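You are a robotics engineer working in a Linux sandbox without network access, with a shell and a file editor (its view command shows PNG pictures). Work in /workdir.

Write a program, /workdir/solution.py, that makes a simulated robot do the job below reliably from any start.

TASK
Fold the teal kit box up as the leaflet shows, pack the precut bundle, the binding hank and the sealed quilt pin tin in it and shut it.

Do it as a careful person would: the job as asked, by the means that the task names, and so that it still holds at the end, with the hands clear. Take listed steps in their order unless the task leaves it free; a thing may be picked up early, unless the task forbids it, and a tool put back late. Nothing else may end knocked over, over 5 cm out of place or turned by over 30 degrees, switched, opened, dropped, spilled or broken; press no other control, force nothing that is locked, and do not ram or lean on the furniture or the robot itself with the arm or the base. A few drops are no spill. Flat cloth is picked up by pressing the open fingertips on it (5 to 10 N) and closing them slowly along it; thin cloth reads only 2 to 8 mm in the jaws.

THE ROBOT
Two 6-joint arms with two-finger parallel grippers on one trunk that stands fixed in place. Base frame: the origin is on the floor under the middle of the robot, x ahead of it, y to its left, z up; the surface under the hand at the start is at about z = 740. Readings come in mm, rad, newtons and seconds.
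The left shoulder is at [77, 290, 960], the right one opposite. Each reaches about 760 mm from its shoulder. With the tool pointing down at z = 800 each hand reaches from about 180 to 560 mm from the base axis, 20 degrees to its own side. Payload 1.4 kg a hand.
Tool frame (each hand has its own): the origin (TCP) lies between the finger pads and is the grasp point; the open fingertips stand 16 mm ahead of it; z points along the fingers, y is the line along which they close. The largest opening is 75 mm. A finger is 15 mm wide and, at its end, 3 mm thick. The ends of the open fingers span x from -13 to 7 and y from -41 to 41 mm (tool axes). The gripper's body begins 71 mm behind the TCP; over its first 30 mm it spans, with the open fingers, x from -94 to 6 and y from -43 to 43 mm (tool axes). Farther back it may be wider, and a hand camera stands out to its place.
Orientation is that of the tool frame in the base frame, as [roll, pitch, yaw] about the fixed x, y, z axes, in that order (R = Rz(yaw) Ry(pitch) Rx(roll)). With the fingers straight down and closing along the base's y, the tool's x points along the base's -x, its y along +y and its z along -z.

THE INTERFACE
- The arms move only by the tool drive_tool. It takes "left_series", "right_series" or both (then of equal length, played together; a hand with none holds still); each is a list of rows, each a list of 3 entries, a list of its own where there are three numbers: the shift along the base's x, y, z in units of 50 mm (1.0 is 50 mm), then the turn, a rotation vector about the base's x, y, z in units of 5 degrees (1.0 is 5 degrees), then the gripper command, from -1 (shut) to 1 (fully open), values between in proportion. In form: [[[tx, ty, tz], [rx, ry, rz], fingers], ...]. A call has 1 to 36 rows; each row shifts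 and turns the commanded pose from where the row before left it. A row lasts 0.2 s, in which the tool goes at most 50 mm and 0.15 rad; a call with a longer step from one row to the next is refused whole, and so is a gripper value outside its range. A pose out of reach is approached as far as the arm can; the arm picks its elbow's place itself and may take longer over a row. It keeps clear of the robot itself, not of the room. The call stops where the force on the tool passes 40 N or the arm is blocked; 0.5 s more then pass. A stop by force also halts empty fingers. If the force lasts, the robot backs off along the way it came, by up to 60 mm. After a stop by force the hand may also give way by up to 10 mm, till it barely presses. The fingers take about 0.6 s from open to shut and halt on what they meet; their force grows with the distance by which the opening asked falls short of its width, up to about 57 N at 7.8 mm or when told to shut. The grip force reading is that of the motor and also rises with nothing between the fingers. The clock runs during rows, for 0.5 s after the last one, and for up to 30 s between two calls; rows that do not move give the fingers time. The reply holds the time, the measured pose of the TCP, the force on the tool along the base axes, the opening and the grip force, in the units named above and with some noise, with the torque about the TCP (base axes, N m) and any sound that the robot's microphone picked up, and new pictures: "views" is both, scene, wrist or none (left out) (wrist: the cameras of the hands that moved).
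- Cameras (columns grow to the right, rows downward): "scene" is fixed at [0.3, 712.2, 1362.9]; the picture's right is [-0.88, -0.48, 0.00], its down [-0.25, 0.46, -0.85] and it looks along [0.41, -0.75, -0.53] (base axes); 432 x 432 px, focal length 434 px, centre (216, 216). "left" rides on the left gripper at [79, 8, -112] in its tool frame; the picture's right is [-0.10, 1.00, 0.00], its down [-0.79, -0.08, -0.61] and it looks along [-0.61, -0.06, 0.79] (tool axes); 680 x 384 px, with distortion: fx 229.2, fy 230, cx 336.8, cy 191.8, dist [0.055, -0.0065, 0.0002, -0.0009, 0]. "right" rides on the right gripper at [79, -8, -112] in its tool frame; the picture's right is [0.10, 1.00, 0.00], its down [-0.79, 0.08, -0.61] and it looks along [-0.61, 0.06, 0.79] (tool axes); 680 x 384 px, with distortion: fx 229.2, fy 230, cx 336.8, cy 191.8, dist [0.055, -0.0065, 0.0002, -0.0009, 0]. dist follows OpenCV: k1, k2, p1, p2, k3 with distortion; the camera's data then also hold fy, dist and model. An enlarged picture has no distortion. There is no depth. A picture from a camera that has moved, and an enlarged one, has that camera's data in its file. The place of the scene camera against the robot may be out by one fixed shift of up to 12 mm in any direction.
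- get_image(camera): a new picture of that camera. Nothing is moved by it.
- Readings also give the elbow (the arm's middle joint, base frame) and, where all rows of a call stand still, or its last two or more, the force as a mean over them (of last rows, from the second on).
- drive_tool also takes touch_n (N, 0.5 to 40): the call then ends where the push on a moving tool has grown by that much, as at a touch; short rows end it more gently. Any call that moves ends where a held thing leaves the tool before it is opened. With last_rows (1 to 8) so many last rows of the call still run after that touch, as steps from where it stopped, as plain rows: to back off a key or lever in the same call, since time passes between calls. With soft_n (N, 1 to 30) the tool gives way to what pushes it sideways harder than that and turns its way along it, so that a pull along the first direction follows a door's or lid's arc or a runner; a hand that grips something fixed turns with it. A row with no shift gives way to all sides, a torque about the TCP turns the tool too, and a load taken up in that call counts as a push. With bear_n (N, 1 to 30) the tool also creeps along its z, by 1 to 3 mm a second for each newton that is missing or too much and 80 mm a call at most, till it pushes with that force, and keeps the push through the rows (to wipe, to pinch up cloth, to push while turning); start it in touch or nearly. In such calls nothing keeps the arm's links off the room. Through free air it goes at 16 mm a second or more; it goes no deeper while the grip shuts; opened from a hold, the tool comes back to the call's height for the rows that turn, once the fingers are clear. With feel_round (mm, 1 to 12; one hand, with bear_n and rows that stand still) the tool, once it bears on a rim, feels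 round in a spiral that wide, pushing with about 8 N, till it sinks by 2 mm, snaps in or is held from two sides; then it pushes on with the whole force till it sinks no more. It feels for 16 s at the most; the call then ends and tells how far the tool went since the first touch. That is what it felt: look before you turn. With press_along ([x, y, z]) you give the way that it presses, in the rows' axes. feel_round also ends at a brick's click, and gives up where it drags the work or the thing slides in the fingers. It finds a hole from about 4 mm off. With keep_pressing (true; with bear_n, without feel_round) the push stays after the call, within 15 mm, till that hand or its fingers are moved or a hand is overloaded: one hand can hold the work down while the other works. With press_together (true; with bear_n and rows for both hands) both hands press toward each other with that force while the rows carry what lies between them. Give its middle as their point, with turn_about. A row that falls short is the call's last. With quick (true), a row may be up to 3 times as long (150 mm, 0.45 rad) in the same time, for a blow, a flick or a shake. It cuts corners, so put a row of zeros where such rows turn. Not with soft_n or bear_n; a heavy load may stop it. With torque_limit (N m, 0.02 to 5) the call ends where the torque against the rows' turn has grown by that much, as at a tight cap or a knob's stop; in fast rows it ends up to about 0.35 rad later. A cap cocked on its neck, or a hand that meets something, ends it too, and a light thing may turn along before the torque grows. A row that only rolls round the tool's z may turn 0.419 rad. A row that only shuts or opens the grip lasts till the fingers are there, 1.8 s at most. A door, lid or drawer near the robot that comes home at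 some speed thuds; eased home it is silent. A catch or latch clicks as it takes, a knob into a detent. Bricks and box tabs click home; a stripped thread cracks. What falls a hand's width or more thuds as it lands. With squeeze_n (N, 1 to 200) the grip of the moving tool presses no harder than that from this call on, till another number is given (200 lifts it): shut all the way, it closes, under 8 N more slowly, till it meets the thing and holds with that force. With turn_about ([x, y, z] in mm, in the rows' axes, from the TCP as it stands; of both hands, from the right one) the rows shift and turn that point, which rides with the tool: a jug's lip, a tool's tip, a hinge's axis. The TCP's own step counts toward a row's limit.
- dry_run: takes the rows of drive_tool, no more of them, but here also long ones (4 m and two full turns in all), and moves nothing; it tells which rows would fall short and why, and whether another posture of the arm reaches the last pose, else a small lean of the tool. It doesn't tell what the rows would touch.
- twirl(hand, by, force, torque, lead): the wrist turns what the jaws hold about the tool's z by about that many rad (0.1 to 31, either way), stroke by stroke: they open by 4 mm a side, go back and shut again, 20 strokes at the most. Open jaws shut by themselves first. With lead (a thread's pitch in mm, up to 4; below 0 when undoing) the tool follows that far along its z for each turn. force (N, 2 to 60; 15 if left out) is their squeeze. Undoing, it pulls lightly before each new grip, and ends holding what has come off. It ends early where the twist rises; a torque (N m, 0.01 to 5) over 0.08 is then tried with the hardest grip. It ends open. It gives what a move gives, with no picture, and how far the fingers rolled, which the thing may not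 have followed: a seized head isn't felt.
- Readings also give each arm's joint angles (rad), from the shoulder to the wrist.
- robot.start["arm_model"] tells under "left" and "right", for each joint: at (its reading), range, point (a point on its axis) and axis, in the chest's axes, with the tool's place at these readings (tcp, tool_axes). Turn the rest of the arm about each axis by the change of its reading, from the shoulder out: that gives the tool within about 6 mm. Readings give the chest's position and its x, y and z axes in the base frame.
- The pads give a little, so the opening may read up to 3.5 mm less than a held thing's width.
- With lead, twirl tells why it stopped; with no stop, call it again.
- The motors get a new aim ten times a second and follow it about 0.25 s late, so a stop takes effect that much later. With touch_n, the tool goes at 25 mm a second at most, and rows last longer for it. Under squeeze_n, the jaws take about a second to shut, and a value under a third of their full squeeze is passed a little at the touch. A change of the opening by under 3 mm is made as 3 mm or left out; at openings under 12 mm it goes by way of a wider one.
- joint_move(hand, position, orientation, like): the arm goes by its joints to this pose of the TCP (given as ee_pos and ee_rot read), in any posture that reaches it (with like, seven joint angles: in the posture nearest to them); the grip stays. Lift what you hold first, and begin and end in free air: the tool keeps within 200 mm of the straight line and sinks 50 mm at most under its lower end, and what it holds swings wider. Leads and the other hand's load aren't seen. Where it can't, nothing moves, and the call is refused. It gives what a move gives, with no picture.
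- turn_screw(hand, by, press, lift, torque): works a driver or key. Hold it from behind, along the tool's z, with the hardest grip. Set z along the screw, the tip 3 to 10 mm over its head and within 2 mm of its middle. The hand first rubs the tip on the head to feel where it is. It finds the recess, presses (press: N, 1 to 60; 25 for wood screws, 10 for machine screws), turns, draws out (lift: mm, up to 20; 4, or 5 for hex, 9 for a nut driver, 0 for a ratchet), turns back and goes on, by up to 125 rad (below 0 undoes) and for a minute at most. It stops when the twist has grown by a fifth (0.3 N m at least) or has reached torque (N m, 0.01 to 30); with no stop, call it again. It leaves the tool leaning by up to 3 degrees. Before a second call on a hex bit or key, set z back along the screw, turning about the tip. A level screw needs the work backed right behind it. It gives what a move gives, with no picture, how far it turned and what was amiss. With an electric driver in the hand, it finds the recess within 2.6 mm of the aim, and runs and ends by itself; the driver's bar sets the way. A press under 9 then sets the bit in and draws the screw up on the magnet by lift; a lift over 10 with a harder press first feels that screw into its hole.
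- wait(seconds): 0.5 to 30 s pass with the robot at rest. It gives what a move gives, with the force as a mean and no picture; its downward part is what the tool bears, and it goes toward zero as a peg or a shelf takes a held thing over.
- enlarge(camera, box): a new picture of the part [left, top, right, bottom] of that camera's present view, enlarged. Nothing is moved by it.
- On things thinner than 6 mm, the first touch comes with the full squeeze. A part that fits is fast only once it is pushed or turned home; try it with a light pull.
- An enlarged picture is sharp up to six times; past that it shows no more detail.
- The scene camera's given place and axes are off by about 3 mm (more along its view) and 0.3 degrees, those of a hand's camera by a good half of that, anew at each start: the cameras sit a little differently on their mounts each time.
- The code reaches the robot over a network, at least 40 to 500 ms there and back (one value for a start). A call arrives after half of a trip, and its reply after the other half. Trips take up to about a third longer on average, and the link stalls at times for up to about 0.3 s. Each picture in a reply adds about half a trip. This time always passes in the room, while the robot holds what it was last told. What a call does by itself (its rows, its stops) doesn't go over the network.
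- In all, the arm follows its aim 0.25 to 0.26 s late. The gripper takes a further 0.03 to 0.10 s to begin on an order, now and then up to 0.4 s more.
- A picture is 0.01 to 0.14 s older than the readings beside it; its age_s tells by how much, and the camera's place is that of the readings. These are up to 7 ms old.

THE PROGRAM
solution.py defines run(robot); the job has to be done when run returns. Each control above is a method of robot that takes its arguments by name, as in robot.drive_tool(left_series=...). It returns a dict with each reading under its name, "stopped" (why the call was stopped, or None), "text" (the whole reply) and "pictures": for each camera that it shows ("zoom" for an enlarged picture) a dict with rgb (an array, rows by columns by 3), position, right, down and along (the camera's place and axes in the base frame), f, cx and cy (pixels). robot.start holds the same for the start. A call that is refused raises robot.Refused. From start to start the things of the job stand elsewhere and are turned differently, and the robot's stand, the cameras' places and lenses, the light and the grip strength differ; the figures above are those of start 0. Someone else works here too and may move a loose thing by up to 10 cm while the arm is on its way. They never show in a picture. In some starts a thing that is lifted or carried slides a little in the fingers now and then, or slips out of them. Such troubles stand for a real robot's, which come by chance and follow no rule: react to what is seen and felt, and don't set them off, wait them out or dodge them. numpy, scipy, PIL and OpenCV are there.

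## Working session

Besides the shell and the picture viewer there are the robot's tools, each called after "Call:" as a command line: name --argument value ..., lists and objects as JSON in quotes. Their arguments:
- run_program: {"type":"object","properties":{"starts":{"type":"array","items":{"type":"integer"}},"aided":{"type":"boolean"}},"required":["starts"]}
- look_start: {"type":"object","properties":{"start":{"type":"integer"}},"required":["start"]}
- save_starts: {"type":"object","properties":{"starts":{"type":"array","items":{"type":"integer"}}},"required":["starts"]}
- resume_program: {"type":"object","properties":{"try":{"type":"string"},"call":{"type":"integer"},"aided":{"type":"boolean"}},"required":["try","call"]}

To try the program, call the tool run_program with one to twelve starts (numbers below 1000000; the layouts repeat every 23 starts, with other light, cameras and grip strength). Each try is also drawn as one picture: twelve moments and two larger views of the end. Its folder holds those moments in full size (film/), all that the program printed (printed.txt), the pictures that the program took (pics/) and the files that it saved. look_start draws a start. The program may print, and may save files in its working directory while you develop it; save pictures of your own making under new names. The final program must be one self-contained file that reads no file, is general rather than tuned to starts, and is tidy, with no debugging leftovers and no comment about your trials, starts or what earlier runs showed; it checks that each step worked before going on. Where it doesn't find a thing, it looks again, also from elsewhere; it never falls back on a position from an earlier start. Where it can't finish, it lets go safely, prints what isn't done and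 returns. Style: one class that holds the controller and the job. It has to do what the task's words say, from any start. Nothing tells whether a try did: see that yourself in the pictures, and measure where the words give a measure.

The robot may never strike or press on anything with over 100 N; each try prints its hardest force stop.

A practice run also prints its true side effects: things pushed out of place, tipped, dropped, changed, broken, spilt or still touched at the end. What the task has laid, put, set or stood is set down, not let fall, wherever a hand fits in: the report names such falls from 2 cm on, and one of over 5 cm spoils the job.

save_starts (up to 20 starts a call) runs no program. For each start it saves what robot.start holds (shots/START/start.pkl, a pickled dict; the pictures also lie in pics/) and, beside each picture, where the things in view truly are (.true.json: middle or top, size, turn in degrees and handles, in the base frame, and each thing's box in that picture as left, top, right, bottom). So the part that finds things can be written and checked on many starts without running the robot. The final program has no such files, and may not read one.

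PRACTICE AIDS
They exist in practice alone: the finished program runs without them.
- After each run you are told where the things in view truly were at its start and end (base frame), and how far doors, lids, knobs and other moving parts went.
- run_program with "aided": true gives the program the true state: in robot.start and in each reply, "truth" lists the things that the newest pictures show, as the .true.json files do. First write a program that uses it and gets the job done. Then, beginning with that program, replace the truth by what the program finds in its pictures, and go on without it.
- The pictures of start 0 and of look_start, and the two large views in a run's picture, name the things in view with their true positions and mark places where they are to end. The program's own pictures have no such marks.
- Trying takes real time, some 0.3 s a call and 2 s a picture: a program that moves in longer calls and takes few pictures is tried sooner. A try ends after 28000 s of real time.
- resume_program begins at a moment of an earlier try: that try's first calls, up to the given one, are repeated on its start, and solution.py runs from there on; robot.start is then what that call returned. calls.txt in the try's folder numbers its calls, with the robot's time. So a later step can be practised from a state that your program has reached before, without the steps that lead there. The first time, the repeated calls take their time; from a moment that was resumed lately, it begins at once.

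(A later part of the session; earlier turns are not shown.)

Call:
resume_program --try "026_start19" --call 51 --aided true

```text
start 19: the program ran to its end; ended at 459 s after 187 calls; force stops 0; side effects: none; picture: runs/036_start19/film.png
truly, at the start (base frame, mm): teal kit box middle [463.0, -45.0, 741.0], turned -81.0 degrees; precut bundle middle [567.0, -341.0, 749.0], turned 65.0 degrees; teal kit box inside top [466.0, -44.0, 743.0], turned -81.0 degrees; binding hank middle [555.0, 411.0, 748.0], turned -178.0 degrees; sealed quilt pin tin middle [630.0, -224.0, 748.0], turned -167.0 degrees; teal kit box left front ear middle [357.0, 61.0, 741.0], turned to -0.0 degrees (shut 90.0, open 0.0); teal kit box left wall top middle [437.0, 113.0, 741.0], turned to 0.0 degrees (shut 90.0, open 0.0); teal kit box left inner wall middle [432.0, 144.0, 741.0], turned to 0.0 degrees (shut 90.0, open 0.0); teal kit box left outer wall middle [442.0, 81.0, 741.0], turned to -0.0 degrees (shut 90.0, open 0.0); teal kit box right front ear middle [396.0, -178.0, 741.0], turned to -0.0 degrees (shut 90.0, open 0.0); teal kit box front wall middle [376.0, -59.0, 741.0], turned to 0.0 degrees (shut 90.0, open 0.0); teal kit box left back ear middle [529.0, 88.0, 741.0], turned to 0.0 degrees (shut 90.0, open 0.0); teal kit box right outer wall middle [483.0, -171.0, 741.0], turned to -0.0 degrees (shut 90.0, open 0.0); teal kit box right wall top middle [488.0, -203.0, 741.0], turned to 0.0 degrees (shut 90.0, open 0.0); teal kit box right inner wall middle [493.0, -234.0, 741.0], turned to 0.0 degrees (shut 90.0, open 0.0); teal kit box back wall middle [550.0, -31.0, 741.0], turned to -0.0 degrees (shut 90.0, open 0.0)
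truly, at the end (base frame, mm): teal kit box middle [463.0, -27.0, 741.0], turned -38.0 degrees; precut bundle middle [567.0, -341.0, 749.0], turned 65.0 degrees; teal kit box inside top [465.0, -24.0, 743.0], turned -38.0 degrees; binding hank middle [555.0, 411.0, 748.0], turned -178.0 degrees; sealed quilt pin tin middle [630.0, -224.0, 748.0], turned -167.0 degrees; teal kit box back wall middle [502.0, 24.0, 770.0], turned to 80.1 degrees (shut 90.0, open 0.0); teal kit box lid middle [506.0, 28.0, 856.0], turned to 9.0 degrees (shut 90.0, open 0.0); teal kit box left back ear middle [409.0, 101.0, 768.0], turned to -9.0 degrees (shut 90.0, open 0.0); teal kit box left outer wall middle [362.0, 51.0, 742.0], turned to 0.1 degrees (shut 90.0, open 0.0); teal kit box front wall middle [409.0, -96.0, 742.0], turned to 0.8 degrees (shut 90.0, open 0.0); teal kit box left lid wing middle [417.0, 91.0, 857.0], turned to 13.0 degrees (shut 90.0, open 0.0); teal kit box left wall top middle [336.0, 71.0, 742.0], turned to -0.0 degrees (shut 90.0, open 0.0); teal kit box left front ear middle [314.0, -21.0, 742.0], turned to 0.1 degrees (shut 90.0, open 0.0); teal kit box right back ear middle [600.0, -47.0, 768.0], turned to -9.0 degrees (shut 90.0, open 0.0); teal kit box right outer wall middle [564.0, -105.0, 742.0], turned to 0.0 degrees (shut 90.0, open 0.0); teal kit box right lid wing middle [591.0, -38.0, 857.0], turned to 0.0 degrees (shut 90.0, open 0.0)
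truly, parts that move: teal kit box left front ear turns from 90 (shut) to 0 (open) degrees: -0 at the start, -0 to 0.1 on the way, 0.1 at the end; teal kit box left wall top turns from 90 (shut) to 0 (open) degrees: 0 at the start, 0 to 0 on the way, -0 at the end; teal kit box left inner wall turns from 90 (shut) to 0 (open) degrees: 0 at the start, 0 to 0 on the way, -0 at the end; teal kit box left outer wall turns from 90 (shut) to 0 (open) degrees: -0 at the start, -0 to 0.1 on the way, 0.1 at the end; teal kit box right front ear turns from 90 (shut) to 0 (open) degrees: -0 at the start, -0 to -0 on the way, 0 at the end; teal kit box front wall turns from 90 (shut) to 0 (open) degrees: 0 at the start, 0 to 0.9 on the way, 0.8 at the end; teal kit box left back ear turns from 90 (shut) to 0 (open) degrees: 0 at the start, -24.2 to 0 on the way, -9 at the end; teal kit box right outer wall turns from 90 (shut) to 0 (open) degrees: -0 at the start, -0 to -0 on the way, 0 at the end
4  0. ] w=0.0
under [459. -26. -38.] 0 back=34 lid=11 tuck=1 lw=18
part l p=[-74.4  63.4  54.6] err=[-3.1 -3.4  0.4] F=[-0.  -3.7  0.2] w=0.0
part [459. -29. -40.] 0 back=92 lid=10 tuck=1 lw=13
part l p=[-55.5  27.2  47.5] err=[ 5.6 -2.8  2.8] F=[-0.  -3.3 -2.7] w=0.0
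part [459. -29. -40.] 0 back=129 lid=10 tuck=1 lw=13
over l p=[-56.9  14.8  34.6] err=[-0.7 -1.6  3.3] F=[-0.  -5.2 -9.3] w=0.0
over [459. -29. -40.] 0 back=145 lid=1 tuck=1 lbe=-24 lw=13
  seen 185 0.9 [1.8 2.1 0.3 0.9 1.2 1.1]
look [467.8 -29.  -39.4] [ 8.8 -0.   0.6] back=79/81 lid=13/9 lbe=0/-9 lw=16/13
MARK d 172 t=340
  seen 70 0.89 [1.6 1.6 0.3]
look [465.7 -28.5 -39.2] [6.7 0.5 0.8] lbe=0/-9 rbe=0/-9
edge r p=[ 60.7 -92.7   5.7] err=[0.6 2.  0.3] F=[-0.   4.  -1.5] w=40.2
up r p=[ 67.1 -53.5  47. ] err=[ 7.  27.4  2.7] F=[ 0.   4.3 -1.1] w=39.9
 [460. -28. -39.] 0 back=81 lid=9 tuck=1? lbe=-9 lw=13 rbe=-9?
  seen 165 1.0 [1.7 1.5 0.3 0.6]
look [465.4 -28.  -39.1] [ 5.4  0.  -0.1] front=-0/0 lbe=0/-9 rbe=0/-9
  seen 79 0.9 [1.6 1.6 0.3]
look [465.2 -27.4 -38.6] [5.2 0.6 0.4] lbe=0/-9 rbe=0/-9
edge r p=[ 60.3 -92.5   5.1] err=[-2.   1.7 -0.3] F=[ 0.   4.  -1.5] w=40.2
up r p=[ 70.3 -53.3  50.6] err=[ 7.9 27.1  6. ] F=[-0.   4.3 -1.1] w=39.9
 [461. -28. -39.] 0 front=1 back=81 lid=9 tuck=1? lbe=-9 lw=13 rbe=-9?
  seen 198 0.94 [1.8 1.5 0.3 0.9]
look [464.6 -27.7 -38.9] [3.6 0.3 0.1] front=-0/1 lbe=0/-9 rbe=0/-9
  seen 76 0.84 [1.6 1.6 0.3]
look [465.5 -27.2 -38.2] [4.5 0.8 0.8] lbe=0/-9 rbe=0/-9
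edge r p=[ 59.8 -93.1   5.4] err=[-1.3  1.5  0.6] F=[-0.   4.  -1.5] w=40.2
up r p=[ 68.6 -54.3  50.2] err=[ 7.5 26.5  6.3] F=[ 0.   4.3 -1.1] w=39.9
 [461. -27. -38.] 0 back=80 lid=9 tuck=1? lbe=-9 lw=13 rbe=-9?
  seen 198 0.92 [1.8 1.6 0.3 0.8]
look [464.8 -27.3 -38.3] [ 3.8 -0.3 -0.3] front=-1/0 lbe=0/-9 rbe=0/-9
  seen 79 0.84 [1.6 1.6 0.3]
look [467.6 -26.5 -37.8] [6.6 0.5 0.2] lbe=0/-9 rbe=0/-9
edge r p=[ 58.6 -92.7   4.6] err=[-2.5  0.4 -1. ] F=[-0.   4.  -1.5] w=40.2
up r p=[ 69.2 -50.7  51.5] err=[ 8.2 28.7  6.5] F=[-0.   4.3 -1.1] w=39.9
 [462. -27. -38.] 0 front=1 back=80 lid=9 tuck=1? lbe=-9 lw=13 rbe=-9?
  seen 177 0.98 [1.7 1.6 0.3 0.6]
look [467.7 -26.6 -37.8] [5.7 0.4 0.2] front=0/1 lbe=0/-9 rbe=0/-9
MARK f 223 t=432
over r p=[ 28.7 -17.9  26.8] err=[ 0.8  0.8 -0.8] F=[ 0.   0.8 -1.5] w=0.0
over [462. -27. -38.] 0 front=1 back=80 lid=9 tuck=1? lbe=-9 lw=13 rbe=-9
  seen 104 0.91 [2.1 1.7 0.5 2.6]
look [467.2 -26.1 -37.1] [4.2 0.9 0.9] front=77/1 lbe=0/-9 rbe=0/-9
MARK g 238 t=459
```

```bash
cd /workdir && grep -v "^  seen" runs/036_start19/printed.txt | head -40
```

```text
look [460.2 -17.  -49.3] [ 6.2 -0.   0.7] 
look [465.7 -18.5 -40. ] [ 5.7 -0.5 -0. ] 
look [465.1 -21.1 -36.4] [ 6.1 -1.1  0.6] 
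look [463.1 -22.5 -33.2] [ 6.1 -0.5  0.8] 
MARK a 80 t=169
look [460.6 -22.1 -33.6] [ 3.6 -0.1  0.4] 
edge l p=[-49.5 243.6   7.6] err=[ 2.7 -1.5  0.3] F=[-0.  -3.  -1.5] w=70.3
up l p=[-61.7 162.  142.4] err=[ -9.5 -17.8 -13.9] F=[-0.  -2.4 -1.8] w=70.3
 [457. -22. -34.] 0 
look [462.7 -23.3 -33.3] [ 5.7 -1.3  0.7] back=-0/0 lid=1/-0 tuck=-1/0
look [460.7 -21.8 -33.3] [3.7 0.2 0.7] 
edge l p=[-48.5 243.    7.4] err=[ 3.4 -1.2  0.8] F=[-0.  -3.  -1.5] w=70.3
up l p=[-60.3 161.  141.7] err=[ -8.4 -17.9 -12.7] F=[ 0.  -2.4 -1.8] w=70.3
 [457. -22. -34.] 0 
look [462.7 -23.6 -33.3] [ 5.7 -1.6  0.7] back=-1/0 lid=1/0 tuck=-1/-0
look [460.3 -22.7 -33.4] [ 3.3 -0.7  0.6] 
edge l p=[-49.6 244.2   7. ] err=[ 1.9 -1.2 -0.2] F=[-0.  -3.  -1.5] w=70.3
up l p=[-59.1 167.5 146.2] err=[ -7.6 -12.7 -10.3] F=[-0.  -2.4 -1.8] w=70.3
 [457. -22. -34.] 0 back=2 lid=2
look [462.9 -22.3 -33. ] [ 5.9 -0.3  1. ] back=1/2 lid=4/2 tuck=-1/0
look [462.1 -20.9 -33.3] [5.1 1.1 0.7] 
edge l p=[-49.9 241.1  10. ] err=[ 2.5 -0.9 -0.1] F=[ 0.  -1.8 -1.5] w=70.3
up l p=[-49.7 184.1 141.2] err=[ 2.6  7.  -5.5] F=[ 0.  -1.5 -1. ] w=70.3
 [457. -22. -34.] 0 back=19 lid=29 tuck=5
look [463.7 -22.6 -33.1] [ 6.7 -0.6  0.9] back=1/3 lid=10/7 tuck=-2/1
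MARK b 130 t=254
part l p=[-96.5  65.8 144.8] err=[ 1.8 -2.6  8.4] F=[ 0.  -2.1  0.6] w=0.0
part [458. -22. -34.] 0 back=77 lid=21 tuck=1 lw=18
look [465.5 -23.5 -34. ] [ 7.5 -1.5  0. ] back=32/33 lid=13/11 lw=13/13
MARK c 144 t=289
look [466.6 -22.6 -34.1] [ 7.6 -0.6 -0.1] 
under l p=[-82.4 120.7  24.5] err=[0.  2.  3.5] F=[ 0.9 -0.4  0. ] w=0.0
under [459. -26. -38.] 0 back=34 lid=11 tuck=1 lw=18
part l p=[-74.4  63.4  54.6] err=[-3.1 -3.4  0.4] F=[-0.  -3.7  0.2] w=0.0
part [459. -29. -40.] 0 back=92 lid=10 tuck=1 lw=13
part l p=[-55.5  27.2  47.5] err=[ 5.6 -2.8  2.8] F=[-0.  -3.3 -2.7] w=0.0
part [459. -29. -40.] 0 back=129 lid=10 tuck=1 lw=13
over l p=[-56.9  14.8  34.6] err=[-0.7 -1.6  3.3] F=[-0.  -5.2 -9.3] w=0.0
over [459. -29. -40.] 0 back=145 lid=1 tuck=1 lbe=-24 lw=13
look [467.8 -29.  -39.4] [ 8.8 -0.   0.6] back=79/81 lid=13/9 lbe=0/-9 lw=16/13
```

```bash
cd /workdir && ls src tmp && wc -l src/*.py && cat mk.sh
```

```text
src:
a_head.py
b_arm.py
c_see.py
d_fold.py
dev.py
e1.py
e2.py
geo.py
lib0.py
lib1.py
model0.py
old
opt.py

tmp:
a.png
cal.py
dry
err.py
g1.py
g2.py
g3.py
g4.py
g5.py
g6.py
g7.py
id.py
kin0.py
o1.txt
o2.txt
off.py
ov.py
p1.py
p2.py
plan.py
rect.npy
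rect.py
scenes0.png
scenes1.png
state_cal19.txt
t1.py
t2.py
t3.py
t4.py
t5.py
t6.py
t7.py
t8.py
t9.py
top.py
top2.py
wide.pkl
  132 src/a_head.py
  326 src/b_arm.py
  280 src/c_see.py
  168 src/d_fold.py
   56 src/dev.py
    6 src/e1.py
   19 src/e2.py
  100 src/geo.py
  105 src/lib0.py
  145 src/lib1.py
   35 src/model0.py
   41 src/opt.py
 1413 total
#!/bin/bash
# mk.sh exp.py [statefile]
cd /workdir
{ cat src/[a-d]_*.py; if [ -n "$2" ]; then echo "STATE='$(cat $2)'"; else echo "STATE=None"; fi; cat src/dev.py $1; } > solution.py && python3 -m py_compile solution.py
```

```bash
cd /workdir && cat src/a_head.py src/b_arm.py
```

```text
"""Folds the teal kit box, packs the bundle, the hank and the tin in it and shuts it.

Lengths are in mm and forces in N. The box frame lies on the table under the middle of the base panel,
with x along the width of the box (to the right, seen from its front) and y toward the lid.
"""
from collections import namedtuple
from contextlib import suppress

import cv2
import numpy as np
from scipy.optimize import least_squares
from scipy.spatial.transform import Rotation

TABLE = 740.0
UP = np.array([0.0, 0.0, 1.0])
SIDE = {'left': 1, 'right': -1}
OTHER = {'left': 'right', 'right': 'left'}
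TIP = np.array([0.0, 0.0, 16.0])
DOWN = np.diag([-1.0, 1.0, -1.0])
LIMITS = np.array([[-2.583, 3.019], [-1.535, 2.059], [0.65, 3.054], [-1.535, 1.535], [0.035, 3.106], [-2.059, 2.059]])
JOINT_STIFFNESS = np.array([80, 80, 80, 10, 10, 10]) * 1000.0
JOINT_LAG = np.array([0.009, 0.023, 0.015, 0.010, 0.015, 0.013])
BACKLASH = np.array([0.003, 0.001, 0.0, 0.0, 0.002, 0.002])
BIAS_DOUBT = np.repeat([0.06, 12, 0.012, 1.5, 0.003], [6, 3, 1, 3, 3])  # joint zeros, shift, scale, camera place and turn
LEVER = np.array([450, 450, 350, 260, 200, 130])  # roughly how far a hand moves for a radian of each joint
MOST_WIND = 0.155  # rad between a joint and its command; with more the arm counts as blocked
CREASE_STIFFNESS = 0.025  # N mm per degree and per mm of crease

Aim = namedtuple('Aim', 'tip axes gap force')
Panel = namedtuple('Panel', 'parent hinge axis outline')
View = namedtuple('View', 'camera rgb teal hidden place axes focal centre')


class Setback(Exception):
    """A step did not go as planned."""


def vec(*values):
    return np.array(values, float)


def unit(v):
    return np.asarray(v, float) / np.linalg.norm(v)


def turn(axis, angle):
    """Rotation matrices about x (0), y (1) or z (2); the angle may be an array."""
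    c, s = np.cos(angle), np.sin(angle)
    i, j = (axis + 1) % 3, (axis + 2) % 3
    out = np.zeros(np.shape(angle) + (3, 3))
    out[..., axis, axis] = 1
    out[..., i, i] = out[..., j, j] = c
    out[..., j, i], out[..., i, j] = s, -s
    return out


def spin(rotation_vector):
    return Rotation.from_rotvec(rotation_vector).as_matrix()


def twist(axes, reference):
    """The rotation vector that takes reference to axes."""
    return Rotation.from_matrix(axes @ np.swapaxes(reference, -1, -2)).as_rotvec()


def wrap(degrees, period=360):
    return (degrees + period / 2) % period - period / 2


def leaning(heading, lean, roll=0):
    """Tool axes: the fingers point toward heading, lean degrees off plumb; at roll 0 the camera trails."""
    return turn(2, np.radians(heading)) @ turn(1, -np.radians(lean)) @ turn(2, np.radians(roll)) @ DOWN


def die_cut():
    """The panels of the blank, each with its crease and its outline (anticlockwise) as it lies flat."""
    def both(half):
        return np.array(half + [(-x, y) for x, y in half[::-1]])

    def flipped(outline, sx, sy=1):
        return (np.array(outline) * (sx, sy))[::sx * sy]

    ear = [(95, 61.8), (145.3, 61.8), (149.3, 66.2), (149.3, 99), (124.3, 112.7), (95, 114.7)]
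    wing = [(87, 119.5), (97.5, 121.7), (107.5, 129), (120.5, 145), (135.7, 167.5), (135.7, 207), (87, 224)]
    outer = [(98.2, -59), (104, -60.3), (156.4, -60.3), (156.4, 60.3), (104, 60.3), (98.2, 59)]
    top = [(156.4, -56), (163.1, -56), (163.1, 56), (156.4, 56)]
    inner = [(163.1, -56), (219, -53.3), (219, 53.3), (163.1, 56)]
    panels = {
        'base': Panel(None, None, None, both([(98.2, -59), (98.2, 59)])),
        'front': Panel('base', (0, -59), (-1, 0),
                       both([(4, -107.3), (8.6, -110.6), (10.5, -116.5), (95.5, -116.5), (95.5, -59)])),
        'back': Panel('base', (0, 59), (1, 0), both([(95.3, 59), (95.3, 117.2)])),
        'lid': Panel('back', (0, 117.2), (1, 0), both([(87.3, 117.2), (87.3, 231.7)])),
        'tuck': Panel('lid', (0, 231.7), (1, 0),
                      both([(82.5, 231.7), (82.5, 261), (80.8, 269.4), (76, 276.6), (69, 281.3), (60.5, 283)]))}
    for side, sx in (('left', -1), ('right', 1)):
        for name, parent, x, outline, sy in (
                ('front ear', 'front', 95, ear, -1), ('back ear', 'back', 95, ear, 1), ('wing', 'lid', 87, wing, 1),
                ('outer', 'base', 98.2, outer, 1), ('top', f'{side} outer', 156.4, top, 1),
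                ('inner', f'{side} top', 163.1, inner, 1)):
            panels[f'{side} {name}'] = Panel(parent, (sx * x, 0), (0, -sx), flipped(outline, sx, sy))
    return panels


def rim_points(step=5):
    """Points along the outline of every panel: the panel's number, x, y and the outward normal."""
    rows = []
    for number, panel in enumerate(PANELS.values()):
        for a, b in zip(panel.outline, np.roll(panel.outline, -1, 0)):
            count, way = max(1, round(np.linalg.norm(b - a) / step)), unit(b - a)
            rows += [(number, *(a + (b - a) * (i + 0.5) / count), way[1], -way[0]) for i in range(count)]
    return np.array(rows)


def project(view, points):
    """Pixels and depths of points."""
    local = (points - view.place) @ view.axes
    return view.centre + view.focal * local[..., :2] / np.maximum(local[..., 2:], 1), local[..., 2]


def sample(image, pixels, outside=0):
    pixels = np.clip(pixels, -9, 9000).astype(np.float32).reshape(len(pixels), -1, 2)
    return cv2.remap(image, pixels, None, cv2.INTER_LINEAR, borderValue=outside).squeeze()


def nudged(view, change):
    """A view whose camera is shifted and then turned about its own place."""
    return view._replace(place=view.place + change[:3], axes=spin(change[3:]) @ view.axes)


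PANELS = die_cut()
RIM = rim_points()


class KitBoxPacker:
    def __init__(self, robot):
        self.robot = robot
        self.reading = robot.start
        self.lead = {hand: np.zeros(6) for hand in SIDE}
        self.command = {hand: self.joints(hand) for hand in SIDE}
        self.target = {hand: self.joints(hand) for hand in SIDE}
        self.gap = {hand: self.reading[hand + '_gripper_width'] for hand in SIDE}
        self.force = {hand: np.zeros(3) for hand in SIDE}
        self.lag = {hand: np.array([-JOINT_LAG, JOINT_LAG]) for hand in SIDE}
        self.bias = {hand: np.zeros(len(BIAS_DOUBT)) for hand in SIDE}
        self.mounts = {hand: self.mount(hand) for hand in SIDE}
        self.box = None
        self.fold = {name: 0.0 for name in PANELS if name != 'base'}
        self.random = np.random.default_rng(0)

    # ---------------------------------------------------------------- kinematics

    @staticmethod
    def chain(hand, q):
        """Joint places, joint axes, TCP and tool axes of the nominal arm; q may be a stack."""
        s = SIDE[hand]
        q = np.moveaxis(np.asarray(q), -1, 0)
        frame = turn(2, -s * q[0])
        place = vec(60, 300 * s, 960) + 0 * frame[..., 0]
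        places, axes = [place], [-s * frame[..., 2]]
        for link, axis, sign, angle in (((20, 0, 0), 1, 1, q[1] - np.pi / 2), ((264, 0, 0), 1, 1, q[2] - np.pi / 2),
                                        ((60, 0, -245), 1, 1, q[3]), ((0, 0, -74), 0, s, q[4] - np.pi / 2),
                                        ((0, 0, 0), 2, s, q[5])):
            place = place + frame @ link
            places.append(place)
            axes.append(sign * frame[..., axis])
            frame = frame @ turn(axis, sign * angle)
        return np.stack(places, -2), np.stack(axes, -2), place + frame @ (-44.1, 0, -166.3), frame @ DOWN

    def forward(self, hand, q, bias=None):
        """Where the fingertips truly are at these joint readings, and the tool axes."""
        bias = self.bias[hand] if bias is None else bias
        _, _, tcp, axes = self.chain(hand, q + bias[:6])
        return tcp + bias[6:9] + bias[9] * (tcp - (400, 0, 800)) + axes @ TIP, axes

    def inverse(self, hand, tip, axes):
        """The joint readings for a fingertip pose, or None where the arm does not reach it."""
        s, bias = SIDE[hand], self.bias[hand]
        tcp = tip - axes @ TIP - bias[6:9]
        wrist = tcp - bias[9] * (tcp - (400, 0, 800)) - axes @ (44.1, 0, 166.3) - (60, 300 * s, 960)
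        heading = np.arctan2(wrist[1], wrist[0])
        m = turn(2, -heading) @ axes @ DOWN
        pitch = np.arctan2(m[0, 2], m[2, 2])
        out, up = np.hypot(*wrist[:2]) - 20 + 74 * np.sin(pitch), wrist[2] + 74 * np.cos(pitch)
        upper, fore = 264, np.hypot(60, 245)
        bend = (out ** 2 + up ** 2 - upper ** 2 - fore ** 2) / (2 * upper * fore)
        if abs(bend) > 0.995:
            return None
        bend = np.arccos(bend)
        shoulder = np.pi / 2 - np.arctan2(up, out) - np.arctan2(fore * np.sin(bend), upper + fore * np.cos(bend))
        elbow = np.pi / 2 + bend - np.arctan2(245, 60)
        q = vec(-s * heading, shoulder, elbow, pitch - shoulder - elbow + np.pi,
                np.pi / 2 - s * np.arcsin(np.clip(m[1, 2], -1, 1)), s * np.arctan2(m[1, 0], m[1, 1])) - bias[:6]
        return q if self.joint_room(q) > 0.03 else None

    @staticmethod
    def joint_room(q):
        return -1 if q is None else min((q - LIMITS[:, 0]).min(), (LIMITS[:, 1] - q).min())

    def reach(self, hand, aim):
        q = self.inverse(hand, aim.tip, aim.axes)
        if q is None:
            raise Setback(f'the {hand} hand does not reach {aim.tip.round()}')
        return q

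    def jacobian(self, hand, q):
        places, axes, tcp, tool = self.chain(hand, q + self.bias[hand][:6])
        return np.cross(axes, tcp + tool @ TIP - places)

    def compliance(self, hand):
        """How far the fingertips give way, in mm per N."""
        jacobian = self.jacobian(hand, self.target[hand])
        return jacobian.T @ (jacobian / JOINT_STIFFNESS[:, None])

    def joints(self, hand):
        return np.delete(np.array(self.reading[hand + '_joint angles'], float), 2) - BACKLASH * np.sign(self.lead[hand])

    def tip(self, hand):
        return self.forward(hand, self.joints(hand))[0]

    def aimed(self, hand, shift=0.0, **changes):
        """The present aim of a hand, shifted or otherwise changed."""
        tip, axes = self.forward(hand, self.target[hand])
        return Aim(tip + shift, axes, self.gap[hand], self.force[hand])._replace(**changes)

    # ---------------------------------------------------------------- motion

    def call(self, tool, **arguments):
        reply = getattr(self.robot, tool)(**arguments)
        if 'left_joint angles' in reply:
            self.reading = reply
        return reply

    def motor_aims(self, hand, path, free):
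        """Joint commands for a path of (joints, gap, force), leading by the joints' friction and by the force."""
        def loaded(q, force):
            wind = self.jacobian(hand, q) @ force / JOINT_STIFFNESS
            return q + wind / max(1, (np.abs(wind) / (MOST_WIND - JOINT_LAG)).max())

        start = self.joints(hand) if free else loaded(self.target[hand], self.force[hand])
        wanted = np.array([start] + [loaded(q, force) for q, _, force in path])
        commands, heading = wanted[1:].copy(), np.zeros(6, int)
        if free:
            self.lead[hand] = np.clip(self.command[hand] - start, *self.lag[hand])
        for j in range(6):
            way = np.sign(np.diff(wanted[:, j]))
            cuts = [0] + [i for i in range(1, len(way)) if way[i] != way[i - 1]] + [len(way)]
            for a, b in zip(cuts, cuts[1:]):
                run = wanted[b, j] - wanted[a, j]
                if abs(run) > (0.0015 if j < 3 else 0.003):
                    heading[j] = np.sign(run)
                    self.lead[hand][j] = self.lag[hand][int(run > 0), j]
                commands[a:b, j] += self.lead[hand][j]
        return np.clip(commands, LIMITS[:, 0] + 0.005, LIMITS[:, 1] - 0.005), heading

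    def play(self, paths, free=False, **options):
        """Drives paths of (joints, gap, force) of equal length; free moves also teach the joints' friction."""
        plans = {hand: self.motor_aims(hand, path, free) for hand, path in paths.items()}
        rows, states = {hand: [] for hand in paths}, {hand: [] for hand in paths}
        now = {hand: self.command[hand] for hand in paths}
        for i in range(len(next(iter(paths.values())))):
            ends = {hand: self.chain(hand, np.array([now[hand], plans[hand][0][i]]))[2:] for hand in paths}
            parts = 1 + int(max(max(np.linalg.norm(p[1] - p[0]) / 45, np.linalg.norm(twist(r[1], r[0])) / 0.135)
                                for p, r in ends.values()))
            for hand, path in paths.items():
                steps = np.linspace(now[hand], plans[hand][0][i], parts + 1)
                _, _, tcp, axes = self.chain(hand, steps)
                for k in range(parts):
                    rows[hand].append([((tcp[k + 1] - tcp[k]) / 50).tolist(),
                                       (np.degrees(twist(axes[k + 1], axes[k])) / 5).tolist(),
                                       float(np.clip(path[i][1] / 37.5 - 1, -1, 1))])
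                    states[hand].append((steps[k + 1], *path[i]))
                now[hand] = steps[-1]
        count = len(next(iter(rows.values())))
        for a in range(0, count, 36):
            reply = self.call('drive_tool', **{f'{hand}_series': rows[hand][a:a + 36] for hand in rows}, **options)
            for hand in rows:
                self.command[hand], self.target[hand], self.gap[hand], self.force[hand] = states[hand][:a + 36][-1]
            if reply['stopped'] or 'out of reach' in reply['text']:
                self.resume_after_stop(rows)
                raise Setback(f'a move was cut short ({reply["stopped"] or "out of reach"})')
        if free:
            for hand, (_, heading) in plans.items():
                trail = self.command[hand] - self.joints(hand)
                for j in np.flatnonzero(heading):
                    lag = self.lag[hand][(heading[j] + 1) // 2]
                    lag[j] += 0.5 * np.clip(trail[j] - lag[j], -0.012, 0.012)

    def resume_after_stop(self, hands):
        for hand in hands:
            self.force[hand], self.lead[hand] = np.zeros(3), np.zeros(6)
            self.command[hand], self.target[hand] = self.joints(hand), self.joints(hand)

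    def move(self, speed=80, free=False, **ways):
        """Straight moves through the aims given for either hand or both; other arguments go to drive_tool."""
        options = {key: ways.pop(key) for key in list(ways) if key not in SIDE}
        ways = {hand: [self.aimed(hand)] + (way if isinstance(way, list) else [way]) for hand, way in ways.items()}
        paths = {hand: [] for hand in ways}
        for k in range(len(next(iter(ways.values()))) - 1):
            legs = {hand: (way[k], way[k + 1], twist(way[k + 1].axes, way[k].axes)) for hand, way in ways.items()}
            count = 1 + int(max(max(np.linalg.norm(b.tip - a.tip) / (0.2 * speed), np.linalg.norm(swing) / 0.1,
                                    np.linalg.norm(b.force - a.force) / 4) for a, b, swing in legs.values()))
            for hand, (a, b, swing) in legs.items():
                for t in np.arange(1, count + 1) / count:
                    q = self.reach(hand, a._replace(tip=a.tip + t * (b.tip - a.tip), axes=spin(t * swing) @ a.axes))
                    paths[hand].append((q, a.gap + t * (b.gap - a.gap), a.force + t * (b.force - a.force)))
        self.play(paths, free, **options)

    def settle(self, hand, within=1.2):
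        """Takes out what is left of the lag of a hand that is in free air."""
        for _ in range(2):
            if np.linalg.norm(self.tip(hand) - self.aimed(hand).tip) > within:
                self.move(free=True, **{hand: self.aimed(hand)})

    def push_along(self, hand, stations, most=8.0, speed=50, within=2.5):
        """Follows aims that each carry an expected force, and adds force along it where the hand falls behind."""
        extra = 0.0
        for leg in [stations[k:k + 2] for k in range(0, len(stations), 2)] + [stations[-1:]] * 3:
            self.move(speed, **{hand: [aim._replace(force=aim.force + extra * unit(aim.force)) for aim in leg]})
            way = unit(leg[-1].force)
            short = (leg[-1].tip - self.tip(hand)) @ way
            if leg[-1] is stations[-1] and abs(short) < within:
                break
            extra = np.clip(extra + short / (way @ self.compliance(hand) @ way), -0.9 * np.linalg.norm(leg[-1].force), most)
        return short

    # ---------------------------------------------------------------- the box and the room

    def box_frame(self, box=None):
        x, y, yaw = self.box if box is None else box
        return vec(x, y, TABLE), turn(2, np.radians(yaw))

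    def panel_frames(self, folds=None):
        """For each panel the rotation and shift that take its flat outline to its place in the box frame."""
        angles, frames = self.fold | (folds or {}), {'base': (np.eye(3), np.zeros(3))}
        for name, panel in list(PANELS.items())[1:]:
            about = int(panel.axis[0] == 0)
            swing, hinge = turn(about, panel.axis[about] * np.radians(angles[name])), vec(*panel.hinge, 1.5)
            axes, shift = frames[panel.parent]
            frames[name] = axes @ swing, axes @ (hinge - swing @ hinge) + shift
        return frames

    def on_panel(self, name, point, folds=None):
        """A point of the flat blank, and the inner face's normal there, in the box frame."""
        axes, shift = self.panel_frames(folds)[name]
        return axes @ point + shift, axes[:, 2]

    def aim(self, point, axes, gap=0.0, force=(0, 0, 0)):
        """An aim given in the box frame."""
        origin, frame = self.box_frame()
        return Aim(origin + frame @ point, frame @ axes, gap, frame @ np.array(force, float))

    def in_box(self, point):
        origin, frame = self.box_frame()
        return (point - origin) @ frame

    def spheres(self, hand, q, gap):
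        """Spheres that cover a hand and its arm, for a stack of joint readings: centres and radii."""
        cover = [(x, y, -91, 22) for x in (-82, -48, -15) for y in (-25, 0, 25)]
        cover += [(-44, 0, -125, 32), (-44, 0, -160, 32), (-44, 0, -195, 34), (79, 0, -128, 23)]
        cover += [(x, 0, -135, 14) for x in (0, 25, 50)]
        for x, z, radius in ((0, -4, 5), (-4, -15, 9), (-2, -30, 8), (-20, -28, 8), (-2, -46, 10), (-22, -46, 12),
                             (-42, -46, 8), (-3, -63, 12), (-30, -64, 12), (-58, -62, 10), (-78, -66, 8), (-96, -70, 8)):
            cover += [(x, s * (gap / 2 + radius / 2), z, radius) for s in (1, -1)]
        cover = np.array(cover, float)
        tip, axes = self.forward(hand, q)
        places, joint_axes = self.chain(hand, q + self.bias[hand][:6])[:2]
        motor = places[:, 4] + 68 * SIDE[hand] * joint_axes[:, 4]
        forearm = places[:, 3] - places[:, 2]
        elbow = places[:, 2] + 0.05 * forearm - 0.2 * np.cross(joint_axes[:, 2], forearm)
        along = np.linspace(0, 1, 7)[:, None]
        links = [a[:, None] * (1 - part) + b[:, None] * part for a, b, part in (
            (places[:, 1], places[:, 2], along), (elbow, places[:, 3], along),
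            (places[:, 3], places[:, 4], along[::3]), (places[:, 3], motor, along[2::2]))]
        return (np.concatenate([tip[:, None] + cover[:, :3] @ np.swapaxes(axes, 1, 2)] + links, 1),
                np.r_[cover[:, 3], np.repeat([44, 38, 35, 40], [7, 7, 3, 3])])

    def clearances(self, hand, q, gap):
        """For a stack of joint readings, each sphere's room to the box, to the furniture and to the other arm."""
        centres, radii = self.spheres(hand, q, gap)
        x, y, z = np.moveaxis(centres, -1, 0)
        stand = np.maximum(690 - x, z - 1100)
        pole = np.hypot(x, y) - 90
        platform = np.maximum(x - 170, z - 900)
        furniture = np.minimum.reduce([z - TABLE - 18, stand, pole, np.where(radii == 44, 99, platform)])
        card = np.full(x.shape, 200.0)
        if self.box is not None:
            local = self.in_box(centres)
            for name, (axes, shift) in self.panel_frames().items():
                outline = PANELS[name].outline
                flat = (local - shift) @ axes
                beyond = np.maximum(np.maximum(vec(*outline.min(0), 0) - flat, flat - vec(*outline.max(0), 3)), 0)
                card = np.minimum(card, np.linalg.norm(beyond, axis=-1))
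        other, sizes = self.spheres(OTHER[hand], self.target[OTHER[hand]][None], self.gap[OTHER[hand]])
        squares = (centres ** 2).sum(-1)[..., None] + (other[0] ** 2).sum(-1) - 2 * centres @ other[0].T
        arm = (np.sqrt(np.maximum(squares, 0)) - sizes).min(-1) - 22
        return np.stack([card, furniture, arm], 1) - radii

    def way_out(self, hand, q, gap):
        """Small steps that lead from a posture into free air."""
        steps = [q]
        while len(steps) < 30 and self.clearances(hand, steps[-1][None], gap).min() < 24:
            tries = steps[-1:]
            for size in (1, 0.3):
                tries = tries[0] - steps[-1] + size * 5 * self.random.normal(size=(70, 6)) / LEVER
                tries = steps[-1] + tries * 12 / np.linalg.norm(tries * LEVER, axis=1)[:, None]
                tries = np.clip(tries, LIMITS[:, 0] + 0.04, LIMITS[:, 1] - 0.04)
                tries = tries[np.argsort(np.exp(-self.clearances(hand, tries, gap) / 7).sum((1, 2)))]
            steps.append(tries[0])
        return steps

    def route(self, hand, goal, gap):
        """A short joint path to the goal that keeps clear of everything."""
        def sampled(corners, step):
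            return np.concatenate([np.linspace(a, b, 2 + int(np.linalg.norm((b - a) * LEVER) / step))[1:]
                                   for a, b in zip(corners, corners[1:])])

        def is_clear(*corners):
            ends = [(q, self.clearances(hand, q[None], gap).min(2) - 1) for q in (corners[0], corners[-1])]
            for step in (70, 14):
                q = sampled(corners, step)
                needs = [room + 0.1 * np.linalg.norm((q - end) * LEVER, axis=1)[:, None] for end, room in ends]
                if (self.clearances(hand, q, gap).min(2) < np.minimum(np.minimum(*needs), 14)).any():
                    return False
            return True

        if is_clear(self.target[hand], goal):
            return sampled([self.target[hand], goal], 42)
        out, back = self.way_out(hand, self.target[hand], gap), self.way_out(hand, goal, gap)[::-1]
        places = self.random.uniform((240, -50, 830), (520, 400, 1040), (200, 3)) * (1, SIDE[hand], 1)
        stops = [self.inverse(hand, place, self.natural(hand, place, *self.random.uniform((0, -90), (55, 90)))) for place in places]
        stops = [q for q in stops if q is not None]
        detours = [[]] + [[q] for q in stops] + [[a, b] for a in stops[:25] for b in stops[25:50]]
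        detours.sort(key=lambda via: np.linalg.norm(np.diff([out[-1], *via, back[0]], axis=0) * LEVER, axis=1).sum())
        for via in detours:
            if is_clear(out[-1], *via, back[0]):
                return sampled([*out[:-1:2], out[-1], *via, *back[:-1:2], goal], 42)
        raise Setback(f'no clear way for the {hand} hand')

    def travel(self, hand, aim):
        """Goes to an aim in free air round whatever is in the way."""
        path = self.route(hand, self.reach(hand, aim), max(aim.gap, self.gap[hand]))
        self.play({hand: [(q, aim.gap, np.zeros(3)) for q in [*path, path[-1], path[-1]]]}, free=True)

    @staticmethod
    def natural(hand, point, lean, roll=0):
        """Tool axes that point away from the hand's own shoulder."""
        return leaning(np.degrees(np.arctan2(point[1] - 300 * SIDE[hand], point[0] - 60)), lean, roll)

    def park(self, hand):
        """Takes a hand to its own side, from where its camera overlooks the table."""
        self.travel(hand, Aim(vec(330, 300 * SIDE[hand], 920), leaning(-50 * SIDE[hand], 0), 0.0, np.zeros(3)))

    def withdraw(self, hand, shift, **changes):
        """Lets the force go and moves off by a shift in the box frame."""
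        here = self.tip(hand) - self.aimed(hand).tip
        slack = dict(force=np.zeros(3), **changes)
        self.move(**{hand: [self.aimed(hand, here, **slack), self.aimed(hand, here + self.box_frame()[1] @ shift, **slack)]})
```

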